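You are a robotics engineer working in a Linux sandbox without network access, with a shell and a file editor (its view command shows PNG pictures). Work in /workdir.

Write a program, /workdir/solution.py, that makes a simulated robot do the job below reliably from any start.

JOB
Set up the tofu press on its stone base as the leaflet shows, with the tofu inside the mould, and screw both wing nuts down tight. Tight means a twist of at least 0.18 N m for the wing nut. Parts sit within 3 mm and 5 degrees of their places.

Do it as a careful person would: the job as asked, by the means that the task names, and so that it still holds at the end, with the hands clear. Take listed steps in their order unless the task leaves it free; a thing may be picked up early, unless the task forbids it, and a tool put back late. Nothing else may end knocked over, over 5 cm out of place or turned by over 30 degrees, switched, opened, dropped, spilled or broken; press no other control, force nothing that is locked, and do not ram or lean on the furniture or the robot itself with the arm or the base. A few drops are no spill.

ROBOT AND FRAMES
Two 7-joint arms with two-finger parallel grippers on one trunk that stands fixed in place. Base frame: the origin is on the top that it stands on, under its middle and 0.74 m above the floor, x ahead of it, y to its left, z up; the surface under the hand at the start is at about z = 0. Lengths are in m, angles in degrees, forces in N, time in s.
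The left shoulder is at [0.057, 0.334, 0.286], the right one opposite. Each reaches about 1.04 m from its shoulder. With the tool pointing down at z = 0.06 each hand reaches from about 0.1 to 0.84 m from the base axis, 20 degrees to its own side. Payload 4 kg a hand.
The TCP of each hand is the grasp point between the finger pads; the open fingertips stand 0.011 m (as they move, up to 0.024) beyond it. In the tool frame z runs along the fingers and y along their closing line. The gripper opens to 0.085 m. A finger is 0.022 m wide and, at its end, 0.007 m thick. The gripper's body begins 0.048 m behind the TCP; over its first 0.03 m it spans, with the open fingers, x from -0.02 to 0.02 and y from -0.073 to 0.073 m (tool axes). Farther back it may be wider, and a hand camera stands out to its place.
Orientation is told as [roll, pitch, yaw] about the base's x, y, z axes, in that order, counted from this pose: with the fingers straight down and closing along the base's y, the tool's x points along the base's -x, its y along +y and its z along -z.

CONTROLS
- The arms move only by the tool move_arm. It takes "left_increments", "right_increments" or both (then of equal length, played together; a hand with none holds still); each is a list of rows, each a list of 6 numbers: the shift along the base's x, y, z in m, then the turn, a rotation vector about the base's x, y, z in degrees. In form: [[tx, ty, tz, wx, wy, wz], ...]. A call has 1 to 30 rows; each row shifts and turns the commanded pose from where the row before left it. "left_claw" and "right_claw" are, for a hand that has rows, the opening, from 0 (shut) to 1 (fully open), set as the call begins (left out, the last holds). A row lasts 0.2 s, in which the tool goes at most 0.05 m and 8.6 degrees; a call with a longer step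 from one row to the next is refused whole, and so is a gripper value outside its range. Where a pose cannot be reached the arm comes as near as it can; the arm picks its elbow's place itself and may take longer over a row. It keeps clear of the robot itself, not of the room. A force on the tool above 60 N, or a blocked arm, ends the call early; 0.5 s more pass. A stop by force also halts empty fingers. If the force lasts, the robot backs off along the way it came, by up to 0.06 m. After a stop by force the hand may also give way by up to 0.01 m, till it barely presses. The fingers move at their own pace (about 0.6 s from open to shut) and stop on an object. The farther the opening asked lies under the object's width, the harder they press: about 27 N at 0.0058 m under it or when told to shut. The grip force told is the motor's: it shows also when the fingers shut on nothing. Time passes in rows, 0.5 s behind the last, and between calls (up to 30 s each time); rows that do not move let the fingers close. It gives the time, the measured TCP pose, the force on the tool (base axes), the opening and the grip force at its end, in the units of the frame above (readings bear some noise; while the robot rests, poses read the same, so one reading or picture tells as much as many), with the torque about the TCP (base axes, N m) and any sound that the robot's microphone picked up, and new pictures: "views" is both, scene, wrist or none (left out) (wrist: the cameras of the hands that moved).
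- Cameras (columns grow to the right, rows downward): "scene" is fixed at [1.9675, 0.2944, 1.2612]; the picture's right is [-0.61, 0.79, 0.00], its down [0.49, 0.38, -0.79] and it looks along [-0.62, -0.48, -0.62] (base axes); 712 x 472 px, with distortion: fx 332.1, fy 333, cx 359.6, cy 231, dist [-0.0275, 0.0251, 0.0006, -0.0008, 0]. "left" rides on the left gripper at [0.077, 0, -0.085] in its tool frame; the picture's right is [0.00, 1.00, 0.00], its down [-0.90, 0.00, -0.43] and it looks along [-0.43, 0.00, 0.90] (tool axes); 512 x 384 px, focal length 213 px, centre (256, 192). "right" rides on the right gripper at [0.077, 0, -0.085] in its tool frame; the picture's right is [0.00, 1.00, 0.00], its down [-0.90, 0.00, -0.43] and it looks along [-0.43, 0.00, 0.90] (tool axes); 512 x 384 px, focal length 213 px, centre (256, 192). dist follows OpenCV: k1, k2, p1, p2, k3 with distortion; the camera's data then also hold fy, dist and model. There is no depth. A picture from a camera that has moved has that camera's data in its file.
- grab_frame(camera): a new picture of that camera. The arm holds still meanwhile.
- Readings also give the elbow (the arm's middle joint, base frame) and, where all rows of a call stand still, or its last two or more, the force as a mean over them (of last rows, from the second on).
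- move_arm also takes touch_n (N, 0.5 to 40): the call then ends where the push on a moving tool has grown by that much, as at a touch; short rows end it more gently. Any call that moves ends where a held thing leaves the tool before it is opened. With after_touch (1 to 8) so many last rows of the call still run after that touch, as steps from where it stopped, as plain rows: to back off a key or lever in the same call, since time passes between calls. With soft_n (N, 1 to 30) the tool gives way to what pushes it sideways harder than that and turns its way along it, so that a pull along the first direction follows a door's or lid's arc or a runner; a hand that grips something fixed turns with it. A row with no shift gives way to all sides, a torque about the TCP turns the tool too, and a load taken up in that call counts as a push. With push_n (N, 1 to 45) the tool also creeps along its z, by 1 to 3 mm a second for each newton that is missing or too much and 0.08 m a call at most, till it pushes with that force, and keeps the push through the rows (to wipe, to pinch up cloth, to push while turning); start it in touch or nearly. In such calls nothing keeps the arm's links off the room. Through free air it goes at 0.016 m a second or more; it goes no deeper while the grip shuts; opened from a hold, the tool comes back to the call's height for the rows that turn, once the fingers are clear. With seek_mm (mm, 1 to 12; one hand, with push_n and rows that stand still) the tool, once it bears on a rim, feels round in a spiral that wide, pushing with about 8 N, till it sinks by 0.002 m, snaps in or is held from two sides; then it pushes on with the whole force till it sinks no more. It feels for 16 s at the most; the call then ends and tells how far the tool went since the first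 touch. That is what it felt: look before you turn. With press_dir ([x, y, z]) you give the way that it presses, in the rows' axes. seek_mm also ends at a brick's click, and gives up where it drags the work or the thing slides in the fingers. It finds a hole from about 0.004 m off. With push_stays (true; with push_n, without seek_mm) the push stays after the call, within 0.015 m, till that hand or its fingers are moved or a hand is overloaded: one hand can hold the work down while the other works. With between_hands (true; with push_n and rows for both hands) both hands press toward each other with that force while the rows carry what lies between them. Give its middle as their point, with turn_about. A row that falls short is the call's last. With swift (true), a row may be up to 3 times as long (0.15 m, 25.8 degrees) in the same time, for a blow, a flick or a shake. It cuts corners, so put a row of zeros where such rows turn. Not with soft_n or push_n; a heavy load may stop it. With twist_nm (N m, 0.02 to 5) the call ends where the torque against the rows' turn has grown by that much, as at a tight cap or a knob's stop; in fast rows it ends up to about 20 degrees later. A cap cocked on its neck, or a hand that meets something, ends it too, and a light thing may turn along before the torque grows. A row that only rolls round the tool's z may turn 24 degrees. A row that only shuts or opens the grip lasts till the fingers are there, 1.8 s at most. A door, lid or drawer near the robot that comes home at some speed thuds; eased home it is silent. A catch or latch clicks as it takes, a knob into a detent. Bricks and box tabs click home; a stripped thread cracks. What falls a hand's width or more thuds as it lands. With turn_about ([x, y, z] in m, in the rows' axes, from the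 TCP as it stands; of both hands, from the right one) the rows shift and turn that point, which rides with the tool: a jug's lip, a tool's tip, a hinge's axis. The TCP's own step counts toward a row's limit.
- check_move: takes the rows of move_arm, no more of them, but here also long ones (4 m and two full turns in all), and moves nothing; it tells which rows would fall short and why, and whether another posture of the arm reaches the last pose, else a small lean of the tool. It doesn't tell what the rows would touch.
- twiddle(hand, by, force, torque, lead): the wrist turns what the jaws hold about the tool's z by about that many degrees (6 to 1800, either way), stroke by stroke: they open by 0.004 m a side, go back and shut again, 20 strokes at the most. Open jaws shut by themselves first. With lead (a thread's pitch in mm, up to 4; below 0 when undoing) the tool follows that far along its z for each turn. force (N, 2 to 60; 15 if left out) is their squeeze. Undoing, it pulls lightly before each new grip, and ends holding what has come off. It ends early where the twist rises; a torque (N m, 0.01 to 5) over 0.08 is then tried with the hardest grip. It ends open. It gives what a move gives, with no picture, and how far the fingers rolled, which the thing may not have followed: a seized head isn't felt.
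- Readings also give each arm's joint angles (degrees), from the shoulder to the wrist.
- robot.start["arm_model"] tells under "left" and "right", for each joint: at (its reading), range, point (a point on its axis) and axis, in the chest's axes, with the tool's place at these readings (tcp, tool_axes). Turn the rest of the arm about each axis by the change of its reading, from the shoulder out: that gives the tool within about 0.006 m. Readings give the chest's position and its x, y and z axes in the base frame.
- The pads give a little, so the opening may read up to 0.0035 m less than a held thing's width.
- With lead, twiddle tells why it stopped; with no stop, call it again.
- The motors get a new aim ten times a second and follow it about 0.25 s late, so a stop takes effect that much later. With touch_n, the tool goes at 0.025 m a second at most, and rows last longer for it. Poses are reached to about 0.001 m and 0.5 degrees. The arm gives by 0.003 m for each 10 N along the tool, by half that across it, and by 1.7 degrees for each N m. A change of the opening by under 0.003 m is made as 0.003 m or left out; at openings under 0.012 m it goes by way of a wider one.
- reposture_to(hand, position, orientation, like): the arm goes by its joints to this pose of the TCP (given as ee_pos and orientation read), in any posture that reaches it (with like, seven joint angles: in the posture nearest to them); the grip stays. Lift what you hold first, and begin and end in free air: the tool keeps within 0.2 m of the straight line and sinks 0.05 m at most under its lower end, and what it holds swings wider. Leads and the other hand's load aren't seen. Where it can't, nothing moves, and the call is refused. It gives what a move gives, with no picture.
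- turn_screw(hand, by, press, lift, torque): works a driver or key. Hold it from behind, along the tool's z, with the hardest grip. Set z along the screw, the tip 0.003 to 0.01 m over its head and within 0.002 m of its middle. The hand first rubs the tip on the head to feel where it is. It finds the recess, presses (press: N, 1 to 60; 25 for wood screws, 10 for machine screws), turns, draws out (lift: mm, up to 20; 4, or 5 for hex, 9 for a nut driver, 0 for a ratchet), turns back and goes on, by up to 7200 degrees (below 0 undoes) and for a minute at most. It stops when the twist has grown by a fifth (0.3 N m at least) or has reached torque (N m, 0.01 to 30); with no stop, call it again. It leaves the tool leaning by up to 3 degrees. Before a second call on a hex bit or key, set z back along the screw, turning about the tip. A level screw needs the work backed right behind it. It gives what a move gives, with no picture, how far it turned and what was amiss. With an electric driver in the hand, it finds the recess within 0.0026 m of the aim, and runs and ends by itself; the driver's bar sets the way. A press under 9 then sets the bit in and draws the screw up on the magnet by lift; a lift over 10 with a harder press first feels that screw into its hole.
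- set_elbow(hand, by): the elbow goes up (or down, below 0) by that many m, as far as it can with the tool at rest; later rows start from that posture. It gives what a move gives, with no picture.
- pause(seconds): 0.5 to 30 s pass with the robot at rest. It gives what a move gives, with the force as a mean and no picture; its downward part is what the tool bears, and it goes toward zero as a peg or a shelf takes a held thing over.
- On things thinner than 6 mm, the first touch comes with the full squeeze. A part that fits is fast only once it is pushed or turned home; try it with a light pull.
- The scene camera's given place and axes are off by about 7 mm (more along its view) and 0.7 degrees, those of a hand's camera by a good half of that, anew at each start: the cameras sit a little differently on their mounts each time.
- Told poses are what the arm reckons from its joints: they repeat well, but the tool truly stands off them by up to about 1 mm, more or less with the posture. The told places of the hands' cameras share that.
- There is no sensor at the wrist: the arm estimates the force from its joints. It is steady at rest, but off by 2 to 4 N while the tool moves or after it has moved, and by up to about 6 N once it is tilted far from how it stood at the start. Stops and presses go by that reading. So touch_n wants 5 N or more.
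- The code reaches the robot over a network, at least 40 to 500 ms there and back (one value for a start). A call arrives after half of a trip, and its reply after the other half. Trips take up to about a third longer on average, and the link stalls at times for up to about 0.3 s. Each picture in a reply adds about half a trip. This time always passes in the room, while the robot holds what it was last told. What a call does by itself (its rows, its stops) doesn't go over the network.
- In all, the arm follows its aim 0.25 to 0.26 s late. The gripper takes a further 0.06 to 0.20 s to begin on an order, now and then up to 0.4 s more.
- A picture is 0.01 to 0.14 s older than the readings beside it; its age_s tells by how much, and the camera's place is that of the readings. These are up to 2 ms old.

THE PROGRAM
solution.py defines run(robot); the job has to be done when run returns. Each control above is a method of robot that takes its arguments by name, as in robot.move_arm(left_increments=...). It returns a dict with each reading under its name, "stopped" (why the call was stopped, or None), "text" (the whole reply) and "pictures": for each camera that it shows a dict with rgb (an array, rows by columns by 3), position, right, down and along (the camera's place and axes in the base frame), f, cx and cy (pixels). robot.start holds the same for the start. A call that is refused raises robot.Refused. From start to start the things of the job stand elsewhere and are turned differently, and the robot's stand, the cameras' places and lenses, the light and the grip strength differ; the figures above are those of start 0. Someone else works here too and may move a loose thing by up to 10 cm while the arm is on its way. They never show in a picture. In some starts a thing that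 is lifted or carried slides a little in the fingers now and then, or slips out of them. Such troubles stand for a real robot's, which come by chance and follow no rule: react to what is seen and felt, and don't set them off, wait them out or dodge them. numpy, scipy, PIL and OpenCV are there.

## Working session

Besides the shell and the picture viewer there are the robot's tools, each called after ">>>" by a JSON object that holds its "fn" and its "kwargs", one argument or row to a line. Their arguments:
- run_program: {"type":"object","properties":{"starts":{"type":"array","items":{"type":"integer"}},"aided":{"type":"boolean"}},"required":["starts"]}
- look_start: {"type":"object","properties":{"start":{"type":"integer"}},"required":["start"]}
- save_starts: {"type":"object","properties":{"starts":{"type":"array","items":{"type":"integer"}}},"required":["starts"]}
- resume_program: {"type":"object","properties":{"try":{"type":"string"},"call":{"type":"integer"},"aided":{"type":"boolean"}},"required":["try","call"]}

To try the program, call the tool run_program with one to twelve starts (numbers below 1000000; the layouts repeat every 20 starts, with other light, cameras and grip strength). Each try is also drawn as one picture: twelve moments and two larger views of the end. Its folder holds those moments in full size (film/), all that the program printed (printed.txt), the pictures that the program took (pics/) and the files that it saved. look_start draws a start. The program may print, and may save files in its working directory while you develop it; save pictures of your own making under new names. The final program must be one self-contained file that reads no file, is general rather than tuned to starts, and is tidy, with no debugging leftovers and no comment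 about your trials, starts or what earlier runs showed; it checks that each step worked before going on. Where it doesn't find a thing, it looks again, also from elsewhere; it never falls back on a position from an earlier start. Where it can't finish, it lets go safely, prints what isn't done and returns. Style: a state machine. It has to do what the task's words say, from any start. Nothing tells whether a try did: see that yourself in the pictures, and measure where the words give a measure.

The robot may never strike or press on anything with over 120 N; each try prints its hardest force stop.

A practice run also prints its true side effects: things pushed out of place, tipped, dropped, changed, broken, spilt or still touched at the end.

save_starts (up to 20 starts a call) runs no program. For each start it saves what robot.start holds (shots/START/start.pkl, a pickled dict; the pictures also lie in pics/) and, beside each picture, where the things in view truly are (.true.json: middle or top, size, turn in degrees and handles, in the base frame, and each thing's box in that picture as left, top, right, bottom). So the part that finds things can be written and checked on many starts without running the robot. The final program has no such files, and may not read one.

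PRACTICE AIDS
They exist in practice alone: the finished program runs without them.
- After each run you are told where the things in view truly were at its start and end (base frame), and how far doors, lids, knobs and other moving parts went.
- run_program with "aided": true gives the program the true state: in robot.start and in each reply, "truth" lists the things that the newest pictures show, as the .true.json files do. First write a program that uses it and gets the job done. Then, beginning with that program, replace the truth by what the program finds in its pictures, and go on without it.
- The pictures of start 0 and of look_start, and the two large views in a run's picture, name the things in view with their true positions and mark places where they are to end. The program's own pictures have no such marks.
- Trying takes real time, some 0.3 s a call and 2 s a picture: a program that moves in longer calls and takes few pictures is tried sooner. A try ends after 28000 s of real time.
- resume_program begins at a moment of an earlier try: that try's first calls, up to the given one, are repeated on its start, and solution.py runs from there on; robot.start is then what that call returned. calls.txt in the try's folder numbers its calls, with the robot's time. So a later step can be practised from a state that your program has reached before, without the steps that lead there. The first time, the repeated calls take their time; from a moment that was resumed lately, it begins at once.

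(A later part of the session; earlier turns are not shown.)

>>> {"fn": "run_program", "kwargs": {
  "starts": [21,22,24,25,27,28,30,32,33,35,37,39],
  "aided": true
}}

```text
start 21: the program ran to its end; ended at 99 s after 59 calls; force stops 0; side effects: none; picture: runs/010_start21/film.png
truly, at the start (base frame, m): stone press base middle [0.501, 0.011, 0.076], turned 166.0 degrees; drain board middle [0.622, -0.267, 0.019], turned 93.0 degrees; block of tofu middle [0.513, -0.323, 0.023], turned 93.0 degrees; pressing board middle [0.432, -0.327, 0.024], turned 93.0 degrees; round pressure block middle [0.317, -0.356, 0.018], turned 30.0 degrees; press crossbar middle [0.525, 0.4, 0.02], turned -180.0 degrees; long mould board middle [0.54, 0.28, 0.035], turned 90.0 degrees; short mould board middle [0.64, 0.28, 0.035], turned 90.0 degrees; long mould board middle [0.49, 0.28, 0.035], turned 90.0 degrees; short mould board middle [0.59, 0.28, 0.035], turned 90.0 degrees; wing nut middle [0.413, -0.171, 0.014], turned 108.0 degrees; wing nut middle [0.442, 0.32, 0.014], turned 24.0 degrees; mould board tray middle [0.525, 0.315, 0.009], turned 90.0 degrees; tofu press leaflet middle [0.233, 0.017, 0.133], turned 91.0 degrees; tofu tray middle [0.542, -0.271, 0.007], turned 93.0 degrees
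truly, at the end (base frame, m): stone press base middle [0.501, 0.011, 0.076], turned 166.0 degrees; drain board middle [0.622, -0.267, 0.019], turned 93.0 degrees; block of tofu middle [0.513, -0.323, 0.023], turned 93.0 degrees; pressing board middle [0.432, -0.327, 0.024], turned 93.0 degrees; round pressure block middle [0.317, -0.356, 0.018], turned 30.0 degrees; press crossbar middle [0.525, 0.4, 0.02], turned -180.0 degrees; long mould board middle [0.54, 0.28, 0.035], turned 90.0 degrees; short mould board middle [0.64, 0.28, 0.035], turned 90.0 degrees; long mould board middle [0.49, 0.28, 0.035], turned 90.0 degrees; short mould board middle [0.59, 0.28, 0.035], turned 90.0 degrees; wing nut middle [0.413, -0.171, 0.014], turned 108.0 degrees; wing nut middle [0.442, 0.32, 0.014], turned 24.0 degrees; mould board tray middle [0.525, 0.315, 0.009], turned 90.0 degrees; patchwork cloth middle [0.32, 0.583, 0.024], its own corners [[0.317, 0.595, 0.006], [0.35, 0.699, 0.006], [0.291, 0.547, 0.031], [0.352, 0.53, 0.014]], 15% lying open; flat bamboo basket middle [0.345, 0.595, 0.018], turned 90.0 degrees; tofu tray middle [0.542, -0.271, 0.007], turned 93.0 degrees

start 22: the program ran to its end; ended at 88 s after 58 calls; force stops 0; side effects: none; picture: runs/010_start22/film.png
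truly, at the start (base frame, m): stone press base middle [0.501, 0.053, 0.076], turned 171.0 degrees; drain board middle [0.579, -0.257, 0.019], turned 91.0 degrees; block of tofu middle [0.468, -0.31, 0.023], turned 91.0 degrees; pressing board middle [0.287, -0.287, 0.019], turned 132.0 degrees; round pressure block middle [0.479, -0.182, 0.023], turned 123.0 degrees; press crossbar middle [0.475, 0.45, 0.02], turned -180.0 degrees; long mould board middle [0.49, 0.33, 0.035], turned 90.0 degrees; short mould board middle [0.59, 0.33, 0.035], turned 90.0 degrees; long mould board middle [0.44, 0.33, 0.035], turned 90.0 degrees; short mould board middle [0.54, 0.33, 0.035], turned 90.0 degrees; wing nut middle [0.354, -0.16, 0.014], turned 177.0 degrees; wing nut middle [0.403, 0.335, 0.014], turned 67.0 degrees; tofu tray middle [0.499, -0.259, 0.007], turned 91.0 degrees; mould board tray middle [0.475, 0.365, 0.009], turned 90.0 degrees; tofu press leaflet middle [0.186, 0.041, 0.133], turned 91.0 degrees
truly, at the end (base frame, m): stone press base middle [0.501, 0.053, 0.076], turned 171.0 degrees; drain board middle [0.579, -0.257, 0.019], turned 91.0 degrees; block of tofu middle [0.468, -0.31, 0.023], turned 91.0 degrees; pressing board middle [0.287, -0.287, 0.019], turned 132.0 degrees; round pressure block middle [0.479, -0.182, 0.023], turned 123.0 degrees; press crossbar middle [0.475, 0.45, 0.02], turned 180.0 degrees; long mould board middle [0.49, 0.33, 0.035], turned 90.0 degrees; short mould board middle [0.59, 0.33, 0.035], turned 90.0 degrees; long mould board middle [0.44, 0.33, 0.035], turned 90.0 degrees; short mould board middle [0.54, 0.33, 0.035], turned 90.0 degrees; wing nut middle [0.354, -0.16, 0.014], turned 177.0 degrees; wing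 nut middle [0.402, 0.332, 0.014], turned 67.0 degrees; mould board tray middle [0.475, 0.365, 0.009], turned 90.0 degrees; tofu tray middle [0.499, -0.259, 0.007], turned 91.0 degrees; patchwork cloth middle [0.271, 0.633, 0.024], its own corners [[0.268, 0.645, 0.006], [0.3, 0.749, 0.006], [0.241, 0.596, 0.031], [0.302, 0.58, 0.014]], 15% lying open; flat bamboo basket middle [0.295, 0.645, 0.018], turned 90.0 degrees
right cal unreachable [0.52 0.14 0.23] 31

start 24: the program ran to its end; ended at 84 s after 54 calls; force stops 0; side effects: none; picture: runs/010_start24/film.png
truly, at the start (base frame, m): stone press base middle [0.513, -0.023, 0.076], turned 168.0 degrees; drain board middle [0.57, -0.319, 0.019], turned 92.0 degrees; block of tofu middle [0.459, -0.372, 0.023], turned 92.0 degrees; pressing board middle [0.378, -0.374, 0.024], turned 92.0 degrees; round pressure block middle [0.453, -0.252, 0.023], turned 92.0 degrees; press crossbar middle [0.475, 0.35, 0.02], turned -180.0 degrees; long mould board middle [0.49, 0.23, 0.035], turned 90.0 degrees; short mould board middle [0.59, 0.23, 0.035], turned 90.0 degrees; long mould board middle [0.44, 0.23, 0.035], turned 90.0 degrees; short mould board middle [0.54, 0.23, 0.035], turned 90.0 degrees; wing nut middle [0.258, -0.3, 0.009], turned -87.0 degrees; wing nut middle [0.34, 0.16, 0.014], turned 29.0 degrees; mould board tray middle [0.475, 0.265, 0.009], turned 90.0 degrees; tofu tray middle [0.49, -0.321, 0.007], turned 92.0 degrees; tofu press leaflet middle [0.184, 0.001, 0.133], turned 93.0 degrees; patchwork cloth middle [0.27, 0.533, 0.024], its own corners [[0.267, 0.545, 0.006], [0.3, 0.649, 0.006], [0.241, 0.496, 0.031], [0.302, 0.48, 0.014]], 15% lying open
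truly, at the end (base frame, m): stone press base middle [0.513, -0.023, 0.076], turned 168.0 degrees; drain board middle [0.57, -0.319, 0.019], turned 92.0 degrees; block of tofu middle [0.459, -0.372, 0.023], turned 92.0 degrees; pressing board middle [0.378, -0.374, 0.024], turned 92.0 degrees; round pressure block middle [0.453, -0.252, 0.023], turned 92.0 degrees; press crossbar middle [0.475, 0.35, 0.02], turned -180.0 degrees; long mould board middle [0.49, 0.23, 0.035], turned 90.0 degrees; short mould board middle [0.59, 0.23, 0.035], turned 90.0 degrees; long mould board middle [0.44, 0.23, 0.035], turned 90.0 degrees; short mould board middle [0.54, 0.23, 0.035], turned 90.0 degrees; wing nut middle [0.258, -0.3, 0.009], turned -87.0 degrees; wing nut middle [0.34, 0.16, 0.014], turned 29.0 degrees; tofu tray middle [0.49, -0.321, 0.007], turned 92.0 degrees; patchwork cloth middle [0.27, 0.533, 0.024], its own corners [[0.267, 0.545, 0.006], [0.3, 0.649, 0.006], [0.241, 0.496, 0.031], [0.302, 0.48, 0.014]], 15% lying open; mould board tray middle [0.475, 0.265, 0.009], turned 90.0 degrees; flat bamboo basket middle [0.295, 0.545, 0.018], turned 90.0 degrees
right nut unreachable [ 0.25 -0.31  0.07] 53
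right nut unreachable [ 0.25 -0.29  0.07] -53
left cal unreachable [ 0.54 -0.11  0.23] -31

start 25: the program ran to its end; ended at 85 s after 57 calls; force stops 0; side effects: none; picture: runs/010_start25/film.png
truly, at the start (base frame, m): stone press base middle [0.512, 0.013, 0.076], turned -166.0 degrees; drain board middle [0.603, -0.258, 0.019], turned 102.0 degrees; block of tofu middle [0.504, -0.331, 0.023], turned 102.0 degrees; pressing board middle [0.296, -0.265, 0.019], turned -168.0 degrees; round pressure block middle [0.476, -0.214, 0.023], turned 102.0 degrees; press crossbar middle [0.525, 0.4, 0.02], turned -180.0 degrees; long mould board middle [0.54, 0.28, 0.035], turned 90.0 degrees; short mould board middle [0.64, 0.28, 0.035], turned 90.0 degrees; long mould board middle [0.49, 0.28, 0.035], turned 90.0 degrees; short mould board middle [0.59, 0.28, 0.035], turned 90.0 degrees; wing nut middle [0.407, -0.197, 0.014], turned 117.0 degrees; wing nut middle [0.298, 0.286, 0.009], turned 40.0 degrees; mould board tray middle [0.525, 0.315, 0.009], turned 90.0 degrees; tofu press leaflet middle [0.24, 0.02, 0.133], turned 90.0 degrees; tofu tray middle [0.525, -0.275, 0.007], turned 102.0 degrees; patchwork cloth middle [0.321, 0.583, 0.024], its own corners [[0.318, 0.595, 0.006], [0.35, 0.699, 0.006], [0.291, 0.546, 0.031], [0.352, 0.53, 0.014]], 15% lying open
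truly, at the end (base frame, m): stone press base middle [0.512, 0.013, 0.076], turned -166.0 degrees; drain board middle [0.603, -0.258, 0.019], turned 102.0 degrees; block of tofu middle [0.504, -0.331, 0.023], turned 102.0 degrees; pressing board middle [0.296, -0.265, 0.019], turned -168.0 degrees; round pressure block middle [0.476, -0.214, 0.023], turned 102.0 degrees; press crossbar middle [0.525, 0.4, 0.02], turned -180.0 degrees; long mould board middle [0.54, 0.28, 0.035], turned 90.0 degrees; short mould board middle [0.64, 0.28, 0.035], turned 90.0 degrees; long mould board middle [0.49, 0.28, 0.035], turned 90.0 degrees; short mould board middle [0.59, 0.28, 0.035], turned 90.0 degrees; wing nut middle [0.407, -0.197, 0.014], turned 117.0 degrees; wing nut middle [0.298, 0.286, 0.009], turned 40.0 degrees; mould board tray middle [0.525, 0.315, 0.009], turned 90.0 degrees; patchwork cloth middle [0.321, 0.583, 0.024], its own corners [[0.318, 0.595, 0.006], [0.35, 0.699, 0.006], [0.291, 0.546, 0.031], [0.352, 0.53, 0.014]], 15% lying open; tofu tray middle [0.525, -0.275, 0.007], turned 102.0 degrees; flat bamboo basket middle [0.345, 0.595, 0.018], turned 90.0 degrees
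right cal unreachable [0.54 0.1  0.23] 31

start 27: the program ran to its end; ended at 80 s after 58 calls; force stops 0; side effects: none; picture: runs/010_start27/film.png
truly, at the start (base frame, m): stone press base middle [0.515, 0.017, 0.076], turned -36.0 degrees; drain board middle [0.618, -0.279, 0.019], turned 94.0 degrees; block of tofu middle [0.509, -0.336, 0.023], turned 94.0 degrees; pressing board middle [0.428, -0.342, 0.024], turned 94.0 degrees; round pressure block middle [0.515, -0.207, 0.023], turned 121.0 degrees; press crossbar middle [0.525, 0.4, 0.02], turned -180.0 degrees; long mould board middle [0.54, 0.28, 0.035], turned 90.0 degrees; short mould board middle [0.64, 0.28, 0.035], turned 90.0 degrees; long mould board middle [0.49, 0.28, 0.035], turned 90.0 degrees; short mould board middle [0.59, 0.28, 0.035], turned 90.0 degrees; wing nut middle [0.39, -0.189, 0.014], turned 100.0 degrees; wing nut middle [0.436, 0.211, 0.014], turned -141.0 degrees; mould board tray middle [0.525, 0.315, 0.009], turned 90.0 degrees; tofu press leaflet middle [0.248, -0.018, 0.133], turned 91.0 degrees; tofu tray middle [0.538, -0.284, 0.007], turned 94.0 degrees; patchwork cloth middle [0.321, 0.583, 0.024], its own corners [[0.318, 0.595, 0.006], [0.35, 0.699, 0.006], [0.291, 0.546, 0.031], [0.352, 0.53, 0.014]], 15% lying open
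truly, at the end (base frame, m): stone press base middle [0.515, 0.017, 0.076], turned -36.0 degrees; drain board middle [0.618, -0.279, 0.019], turned 94.0 degrees; block of tofu middle [0.509, -0.336, 0.023], turned 94.0 degrees; pressing board middle [0.428, -0.342, 0.024], turned 94.0 degrees; round pressure block middle [0.515, -0.207, 0.023], turned 121.0 degrees; press crossbar middle [0.525, 0.4, 0.02], turned -180.0 degrees; long mould board middle [0.54, 0.28, 0.035], turned 90.0 degrees; short mould board middle [0.64, 0.28, 0.035], turned 90.0 degrees; long mould board middle [0.49, 0.28, 0.035], turned 90.0 degrees; short mould board middle [0.59, 0.28, 0.035], turned 90.0 degrees; wing nut middle [0.39, -0.189, 0.014], turned 100.0 degrees; wing nut middle [0.436, 0.211, 0.014], turned -141.0 degrees; mould board tray middle [0.525, 0.315, 0.009], turned 90.0 degrees; patchwork cloth middle [0.321, 0.583, 0.024], its own corners [[0.318, 0.595, 0.006], [0.35, 0.699, 0.006], [0.291, 0.546, 0.031], [0.352, 0.53, 0.014]], 15% lying open; tofu tray middle [0.538, -0.284, 0.007], turned 94.0 degrees; flat bamboo basket middle [0.345, 0.595, 0.018], turned 90.0 degrees
right cal unreachable [0.54 0.1  0.23] 31

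start 28: the program ran to its end; ended at 90 s after 58 calls; force stops 0; side effects: none; picture: runs/010_start28/film.png
truly, at the start (base frame, m): stone press base middle [0.523, -0.082, 0.076], turned -176.0 degrees; drain board middle [0.617, -0.351, 0.019], turned 88.0 degrees; block of tofu middle [0.503, -0.397, 0.023], turned 88.0 degrees; pressing board middle [0.422, -0.393, 0.024], turned 88.0 degrees; round pressure block middle [0.513, -0.252, 0.023], turned -131.0 degrees; press crossbar middle [0.525, 0.3, 0.02], turned -180.0 degrees; long mould board middle [0.54, 0.18, 0.035], turned 90.0 degrees; short mould board middle [0.64, 0.18, 0.035], turned 90.0 degrees; long mould board middle [0.49, 0.18, 0.035], turned 90.0 degrees; short mould board middle [0.59, 0.18, 0.035], turned 90.0 degrees; wing nut middle [0.335, -0.337, 0.009], turned -59.0 degrees; wing nut middle [0.396, 0.146, 0.014], turned 176.0 degrees; tofu tray middle [0.537, -0.348, 0.007], turned 88.0 degrees; tofu press leaflet middle [0.24, -0.072, 0.133], turned 89.0 degrees; mould board tray middle [0.525, 0.215, 0.009], turned 90.0 degrees
truly, at the end (base frame, m): stone press base middle [0.523, -0.082, 0.076], turned -176.0 degrees; drain board middle [0.617, -0.351, 0.019], turned 88.0 degrees; block of tofu middle [0.503, -0.397, 0.023], turned 88.0 degrees; pressing board middle [0.422, -0.393, 0.024], turned 88.0 degrees; round pressure block middle [0.513, -0.252, 0.023], turned -131.0 degrees; press crossbar middle [0.525, 0.3, 0.02], turned -180.0 degrees; long mould board middle [0.54, 0.18, 0.035], turned 90.0 degrees; short mould board middle [0.64, 0.18, 0.035], turned 90.0 degrees; long mould board middle [0.49, 0.18, 0.035], turned 90.0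 degrees; short mould board middle [0.59, 0.18, 0.035], turned 90.0 degrees; wing nut middle [0.335, -0.337, 0.009], turned -59.0 degrees; wing nut middle [0.396, 0.146, 0.014], turned 176.0 degrees; patchwork cloth middle [0.32, 0.483, 0.024], its own corners [[0.317, 0.495, 0.006], [0.35, 0.599, 0.006], [0.291, 0.447, 0.031], [0.352, 0.43, 0.014]], 15% lying open; flat bamboo basket middle [0.345, 0.495, 0.018], turned 90.0 degrees; tofu tray middle [0.537, -0.348, 0.007], turned 88.0 degrees; mould board tray middle [0.525, 0.215, 0.009], turned 90.0 degrees
left cal unreachable [ 0.54 -0.17  0.23] -31

start 30: the program ran to its end; ended at 88 s after 55 calls; force stops 0; side effects: none; picture: runs/010_start30/film.png
truly, at the start (base frame, m): stone press base middle [0.536, 0.008, 0.076], turned 2.0 degrees; drain board middle [0.609, -0.268, 0.019], turned 89.0 degrees; block of tofu middle [0.496, -0.317, 0.023], turned 89.0 degrees; pressing board middle [0.415, -0.316, 0.024], turned 89.0 degrees; round pressure block middle [0.511, -0.168, 0.023], turned -144.0 degrees; press crossbar middle [0.603, 0.413, 0.02], turned -11.0 degrees; long mould board middle [0.54, 0.28, 0.035], turned 90.0 degrees; short mould board middle [0.64, 0.28, 0.035], turned 90.0 degrees; long mould board middle [0.49, 0.28, 0.035], turned 90.0 degrees; short mould board middle [0.59, 0.28, 0.035], turned 90.0 degrees; wing nut middle [0.3, -0.316, 0.009], turned 174.0 degrees; wing nut middle [0.438, 0.355, 0.014], turned 26.0 degrees; mould board tray middle [0.525, 0.315, 0.009], turned 90.0 degrees; tofu press leaflet middle [0.243, 0.043, 0.133], turned 89.0 degrees; tofu tray middle [0.529, -0.267, 0.007], turned 89.0 degrees
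truly, at the end (base frame, m): stone press base middle [0.536, 0.008, 0.076], turned 2.0 degrees; drain board middle [0.609, -0.268, 0.019], turned 89.0 degrees; block of tofu middle [0.496, -0.317, 0.023], turned 89.0 degrees; pressing board middle [0.415, -0.316, 0.024], turned 89.0 degrees; round pressure block middle [0.511, -0.168, 0.023], turned -144.0 degrees; press crossbar middle [0.603, 0.413, 0.02], turned -11.0 degrees; long mould board middle [0.54, 0.28, 0.035], turned 90.0 degrees; short mould board middle [0.64, 0.28, 0.035], turned 90.0 degrees; long mould board middle [0.49, 0.28, 0.035], turned 90.0 degrees; short mould board middle [0.59, 0.28, 0.035], turned 90.0 degrees; wing nut middle [0.3, -0.316, 0.009], turned 174.0 degrees; wing nut middle [0.438, 0.355, 0.014], turned 26.0 degrees; mould board tray middle [0.525, 0.315, 0.009], turned 90.0 degrees; patchwork cloth middle [0.321, 0.583, 0.024], its own corners [[0.318, 0.595, 0.006], [0.35, 0.699, 0.006], [0.291, 0.546, 0.031], [0.352, 0.53, 0.014]], 15% lying open; flat bamboo basket middle [0.345, 0.595, 0.018], turned 90.0 degrees; tofu tray middle [0.529, -0.267, 0.007], turned 89.0 degrees
right cal unreachable [0.57 0.09 0.23] 31
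left cal unreachable [ 0.57 -0.07  0.23] -31

start 32: the program ran to its end; ended at 91 s after 55 calls; force stops 0; side effects: none; picture: runs/010_start32/film.png
truly, at the start (base frame, m): stone press base middle [0.58, -0.03, 0.076], turned 38.0 degrees; drain board middle [0.61, -0.321, 0.019], turned 92.0 degrees; block of tofu middle [0.499, -0.374, 0.023], turned 92.0 degrees; pressing board middle [0.409, -0.346, 0.024], turned -94.0 degrees; round pressure block middle [0.493, -0.254, 0.023], turned 92.0 degrees; press crossbar middle [0.525, 0.35, 0.02], turned -180.0 degrees; long mould board middle [0.54, 0.23, 0.035], turned 90.0 degrees; short mould board middle [0.64, 0.23, 0.035], turned 90.0 degrees; long mould board middle [0.49, 0.23, 0.035], turned 90.0 degrees; short mould board middle [0.59, 0.23, 0.035], turned 90.0 degrees; wing nut middle [0.325, -0.33, 0.009], turned 67.0 degrees; wing nut middle [0.32, 0.262, 0.009], turned 139.0 degrees; tofu press leaflet middle [0.24, -0.03, 0.133], turned 90.0 degrees; mould board tray middle [0.525, 0.265, 0.009], turned 90.0 degrees; tofu tray middle [0.53, -0.323, 0.007], turned 92.0 degrees
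truly, at the end (base frame, m): stone press base middle [0.58, -0.03, 0.076], turned 38.0 degrees; drain board middle [0.61, -0.321, 0.019], turned 92.0 degrees; block of tofu middle [0.499, -0.374, 0.023], turned 92.0 degrees; pressing board middle [0.409, -0.346, 0.024], turned -94.0 degrees; round pressure block middle [0.493, -0.254, 0.023], turned 92.0 degrees; press crossbar middle [0.525, 0.35, 0.02], turned -180.0 degrees; long mould board middle [0.54, 0.23, 0.035], turned 90.0 degrees; short mould board middle [0.64, 0.23, 0.035], turned 90.0 degrees; long mould board middle [0.49, 0.23, 0.035], turned 90.0 degrees; short mould board middle [0.59, 0.23, 0.035], turned 90.0 degrees; wing nut middle [0.325, -0.33, 0.009], turned 67.0 degrees; wing nut middle [0.32, 0.262, 0.009], turned 139.0 degrees; patchwork cloth middle [0.32, 0.533, 0.024], its own corners [[0.317, 0.545, 0.006], [0.35, 0.649, 0.006], [0.291, 0.497, 0.031], [0.352, 0.48, 0.014]], 15% lying open; flat bamboo basket middle [0.345, 0.545, 0.018], turned 90.0 degrees; tofu tray middle [0.53, -0.323, 0.007], turned 92.0 degrees; mould board tray middle [0.525, 0.265, 0.009], turned 90.0 degrees
right cal unreachable [0.62 0.05 0.23] 31
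left cal unreachable [ 0.61 -0.11  0.23] -31

start 33: the program ran to its end; ended at 98 s after 59 calls; force stops 0; side effects: none; picture: runs/010_start33/film.png
truly, at the start (base frame, m): stone press base middle [0.532, 0.034, 0.076], turned -12.0 degrees; drain board middle [0.605, -0.225, 0.019], turned 90.0 degrees; block of tofu middle [0.493, -0.275, 0.023], turned 90.0 degrees; pressing board middle [0.412, -0.275, 0.024], turned 90.0 degrees; round pressure block middle [0.49, -0.155, 0.023], turned 90.0 degrees; press crossbar middle [0.535, 0.44, 0.02], turned -1.0 degrees; long mould board middle [0.54, 0.33, 0.035], turned 90.0 degrees; short mould board middle [0.64, 0.33, 0.035], turned 90.0 degrees; long mould board middle [0.49, 0.33, 0.035], turned 90.0 degrees; short mould board middle [0.59, 0.33, 0.035], turned 90.0 degrees; wing nut middle [0.307, -0.191, 0.009], turned -88.0 degrees; wing nut middle [0.427, 0.306, 0.014], turned -169.0 degrees; mould board tray middle [0.525, 0.365, 0.009], turned 90.0 degrees; tofu tray middle [0.525, -0.225, 0.007], turned 90.0 degrees; patchwork cloth middle [0.321, 0.633, 0.024], its own corners [[0.318, 0.645, 0.006], [0.35, 0.749, 0.006], [0.291, 0.596, 0.031], [0.352, 0.58, 0.014]], 15% lying open; flat bamboo basket middle [0.345, 0.645, 0.018], turned 90.0 degrees
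truly, at the end (base frame, m): stone press base middle [0.532, 0.034, 0.076], turned -12.0 degrees; drain board middle [0.605, -0.225, 0.019], turned 90.0 degrees; block of tofu middle [0.493, -0.275, 0.023], turned 90.0 degrees; pressing board middle [0.412, -0.275, 0.024], turned 90.0 degrees; round pressure block middle [0.49, -0.155, 0.023], turned 90.0 degrees; press crossbar middle [0.535, 0.44, 0.02], turned -1.0 degrees; long mould board middle [0.54, 0.33, 0.035], turned 90.0 degrees; short mould board middle [0.64, 0.33, 0.035], turned 90.0 degrees; long mould board middle [0.49, 0.33, 0.035], turned 90.0 degrees; short mould board middle [0.59, 0.33, 0.035], turned 90.0 degrees; wing nut middle [0.307, -0.191, 0.009], turned -88.0 degrees; wing nut middle [0.427, 0.306, 0.014], turned -169.0 degrees; mould board tray middle [0.525, 0.365, 0.009], turned 90.0 degrees; patchwork cloth middle [0.321, 0.633, 0.024], its own corners [[0.318, 0.645, 0.006], [0.35, 0.749, 0.006], [0.291, 0.596, 0.031], [0.352, 0.58, 0.014]], 15% lying open; tofu tray middle [0.525, -0.225, 0.007], turned 90.0 degrees; flat bamboo basket middle [0.345, 0.645, 0.018], turned 90.0 degrees
right cal unreachable [0.56 0.12 0.23] 31

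start 35: the program ran to its end; ended at 77 s after 56 calls; force stops 0; side effects: none; picture: runs/010_start35/film.png
truly, at the start (base frame, m): stone press base middle [0.496, -0.025, 0.076], turned -150.0 degrees; drain board middle [0.563, -0.315, 0.019], turned 95.0 degrees; block of tofu middle [0.456, -0.375, 0.023], turned 95.0 degrees; pressing board middle [0.376, -0.383, 0.024], turned 95.0 degrees; round pressure block middle [0.442, -0.256, 0.023], turned 95.0 degrees; press crossbar middle [0.477, 0.356, 0.02], turned 179.0 degrees; long mould board middle [0.49, 0.236, 0.035], turned 89.0 degrees; short mould board middle [0.59, 0.234, 0.035], turned 89.0 degrees; long mould board middle [0.44, 0.237, 0.035], turned 89.0 degrees; short mould board middle [0.54, 0.235, 0.035], turned 89.0 degrees; wing nut middle [0.269, -0.324, 0.009], turned 148.0 degrees; wing nut middle [0.346, 0.17, 0.014], turned 37.0 degrees; tofu tray middle [0.484, -0.323, 0.007], turned 95.0 degrees; mould board tray middle [0.475, 0.271, 0.009], turned 89.0 degrees; tofu press leaflet middle [0.192, -0.03, 0.133], turned 92.0 degrees
truly, at the end (base frame, m): stone press base middle [0.496, -0.025, 0.076], turned -150.0 degrees; drain board middle [0.563, -0.315, 0.019], turned 95.0 degrees; block of tofu middle [0.456, -0.375, 0.023], turned 95.0 degrees; pressing board middle [0.376, -0.383, 0.024], turned 95.0 degrees; round pressure block middle [0.442, -0.256, 0.023], turned 95.0 degrees; press crossbar middle [0.477, 0.356, 0.02], turned 179.0 degrees; long mould board middle [0.49, 0.236, 0.035], turned 89.0 degrees; short mould board middle [0.59, 0.234, 0.035], turned 89.0 degrees; long mould board middle [0.44, 0.237, 0.035], turned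 89.0 degrees; short mould board middle [0.54, 0.235, 0.035], turned 89.0 degrees; wing nut middle [0.269, -0.324, 0.009], turned 148.0 degrees; wing nut middle [0.346, 0.17, 0.014], turned 37.0 degrees; tofu tray middle [0.484, -0.323, 0.007], turned 95.0 degrees; patchwork cloth middle [0.27, 0.533, 0.024], its own corners [[0.267, 0.545, 0.006], [0.3, 0.649, 0.006], [0.241, 0.496, 0.031], [0.302, 0.48, 0.014]], 15% lying open; mould board tray middle [0.475, 0.271, 0.009], turned 89.0 degrees; flat bamboo basket middle [0.295, 0.545, 0.018], turned 90.0 degrees
right nut unreachable [ 0.26 -0.33  0.07] 53
right nut unreachable [ 0.26 -0.31  0.07] -53

start 37: the program ran to its end; ended at 78 s after 56 calls; force stops 0; side effects: none; picture: runs/010_start37/film.png
truly, at the start (base frame, m): stone press base middle [0.566, 0.017, 0.076], turned 56.0 degrees; drain board middle [0.611, -0.284, 0.019], turned 91.0 degrees; block of tofu middle [0.5, -0.336, 0.023], turned 91.0 degrees; pressing board middle [0.419, -0.337, 0.024], turned 91.0 degrees; round pressure block middle [0.495, -0.216, 0.023], turned 91.0 degrees; press crossbar middle [0.525, 0.4, 0.02], turned -180.0 degrees; long mould board middle [0.54, 0.28, 0.035], turned 90.0 degrees; short mould board middle [0.64, 0.28, 0.035], turned 90.0 degrees; long mould board middle [0.49, 0.28, 0.035], turned 90.0 degrees; short mould board middle [0.59, 0.28, 0.035], turned 90.0 degrees; wing nut middle [0.417, -0.217, 0.017], turned 91.0 degrees; wing nut middle [0.398, 0.206, 0.014], turned 132.0 degrees; mould board tray middle [0.525, 0.315, 0.009], turned 90.0 degrees; tofu tray middle [0.531, -0.285, 0.007], turned 91.0 degrees; tofu press leaflet middle [0.242, 0.03, 0.133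], turned 88.0 degrees; patchwork cloth middle [0.32, 0.583, 0.024], its own corners [[0.317, 0.595, 0.006], [0.35, 0.699, 0.006], [0.291, 0.547, 0.031], [0.352, 0.53, 0.014]], 15% lying open
truly, at the end (base frame, m): stone press base middle [0.566, 0.017, 0.076], turned 56.0 degrees; drain board middle [0.611, -0.284, 0.019], turned 91.0 degrees; block of tofu middle [0.5, -0.336, 0.023], turned 91.0 degrees; pressing board middle [0.419, -0.337, 0.024], turned 91.0 degrees; round pressure block middle [0.495, -0.216, 0.023], turned 91.0 degrees; press crossbar middle [0.525, 0.4, 0.02], turned -180.0 degrees; long mould board middle [0.54, 0.28, 0.035], turned 90.0 degrees; short mould board middle [0.64, 0.28, 0.035], turned 90.0 degrees; long mould board middle [0.49, 0.28, 0.035], turned 90.0 degrees; short mould board middle [0.59, 0.28, 0.035], turned 90.0 degrees; wing nut middle [0.417, -0.217, 0.017], turned 91.0 degrees; wing nut middle [0.398, 0.206, 0.014], turned 132.0 degrees; mould board tray middle [0.525, 0.315, 0.009], turned 90.0 degrees; patchwork cloth middle [0.32, 0.583, 0.024], its own corners [[0.317, 0.595, 0.006], [0.35, 0.699, 0.006], [0.291, 0.547, 0.031], [0.352, 0.53, 0.014]], 15% lying open; tofu tray middle [0.531, -0.285, 0.007], turned 91.0 degrees; flat bamboo basket middle [0.345, 0.595, 0.018], turned 90.0 degrees
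right cal unreachable [0.6  0.1  0.23] 31
left cal unreachable [ 0.6  -0.06  0.23] -31

start 39: the program ran to its end; ended at 85 s after 57 calls; force stops 0; side effects: none; picture: runs/010_start39/film.png
truly, at the start (base frame, m): stone press base middle [0.512, 0.018, 0.076], turned -61.0 degrees; drain board middle [0.624, -0.29, 0.019], turned 88.0 degrees; block of tofu middle [0.51, -0.335, 0.023], turned 88.0 degrees; pressing board middle [0.303, -0.262, 0.019], turned 60.0 degrees; round pressure block middle [0.433, -0.353, 0.023], turned -3.0 degrees; press crossbar middle [0.525, 0.4, 0.02], turned -180.0 degrees; long mould board middle [0.54, 0.28, 0.035], turned 90.0 degrees; short mould board middle [0.64, 0.28, 0.035], turned 90.0 degrees; long mould board middle [0.49, 0.28, 0.035], turned 90.0 degrees; short mould board middle [0.59, 0.28, 0.035], turned 90.0 degrees; wing nut middle [0.463, -0.211, 0.014], turned 70.0 degrees; wing nut middle [0.414, 0.34, 0.014], turned 90.0 degrees; mould board tray middle [0.525, 0.315, 0.009], turned 90.0 degrees; tofu press leaflet middle [0.248, 0.022, 0.133], turned 92.0 degrees; tofu tray middle [0.544, -0.286, 0.007], turned 88.0 degrees; patchwork cloth middle [0.321, 0.583, 0.024], its own corners [[0.318, 0.595, 0.006], [0.35, 0.699, 0.006], [0.291, 0.546, 0.031], [0.352, 0.53, 0.014]], 15% lying open
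truly, at the end (base frame, m): stone press base middle [0.512, 0.018, 0.076], turned -61.0 degrees; drain board middle [0.624, -0.29, 0.019], turned 88.0 degrees; block of tofu middle [0.51, -0.335, 0.023], turned 88.0 degrees; pressing board middle [0.303, -0.262, 0.019], turned 60.0 degrees; round pressure block middle [0.433, -0.353, 0.023], turned -3.0 degrees; press crossbar middle [0.525, 0.4, 0.02], turned -180.0 degrees; long mould board middle [0.54, 0.28, 0.035], turned 90.0 degrees; short mould board middle [0.64, 0.28, 0.035], turned 90.0 degrees; long mould board middle [0.49, 0.28, 0.035], turned 90.0 degrees; short mould board middle [0.59, 0.28, 0.035], turned 90.0 degrees; wing nut middle [0.463, -0.211, 0.014], turned 70.0 degrees; wing nut middle [0.414, 0.34, 0.014], turned 90.0 degrees; mould board tray middle [0.525, 0.315, 0.009], turned 90.0 degrees; patchwork cloth middle [0.321, 0.583, 0.024], its own corners [[0.318, 0.595, 0.006], [0.35, 0.699, 0.006], [0.291, 0.546, 0.031], [0.352, 0.53, 0.014]], 15% lying open; flat bamboo basket middle [0.345, 0.595, 0.018], turned 90.0 degrees; tofu tray middle [0.544, -0.286, 0.007], turned 88.0 degrees
right cal unreachable [0.54 0.1  0.23] 31
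```

```bash
cd /workdir; ls runs
```

```text
002_start17
003_start0
004_start0
005_start0
006_start0
007_start0
008_start0
009_start0
010_start21
010_start22
010_start24
010_start25
010_start27
010_start28
010_start30
010_start32
010_start33
010_start35
010_start37
010_start39
```

```bash
cd /workdir
python - <<'E'
import pickle,cv2,numpy as np
ims=[]
for k in (22,25,32):
    L,T=pickle.load(open(f'runs/010_start{k}/log.pkl','rb'))
    ims+=[l[2]['rgb'][:,:,::-1] for l in L if l[0]=='survey']
cv2.imwrite('v/a.png',np.vstack([np.hstack(ims[i:i+4]) for i in (0,4,8)]))
E
```

```text
(no output)
```

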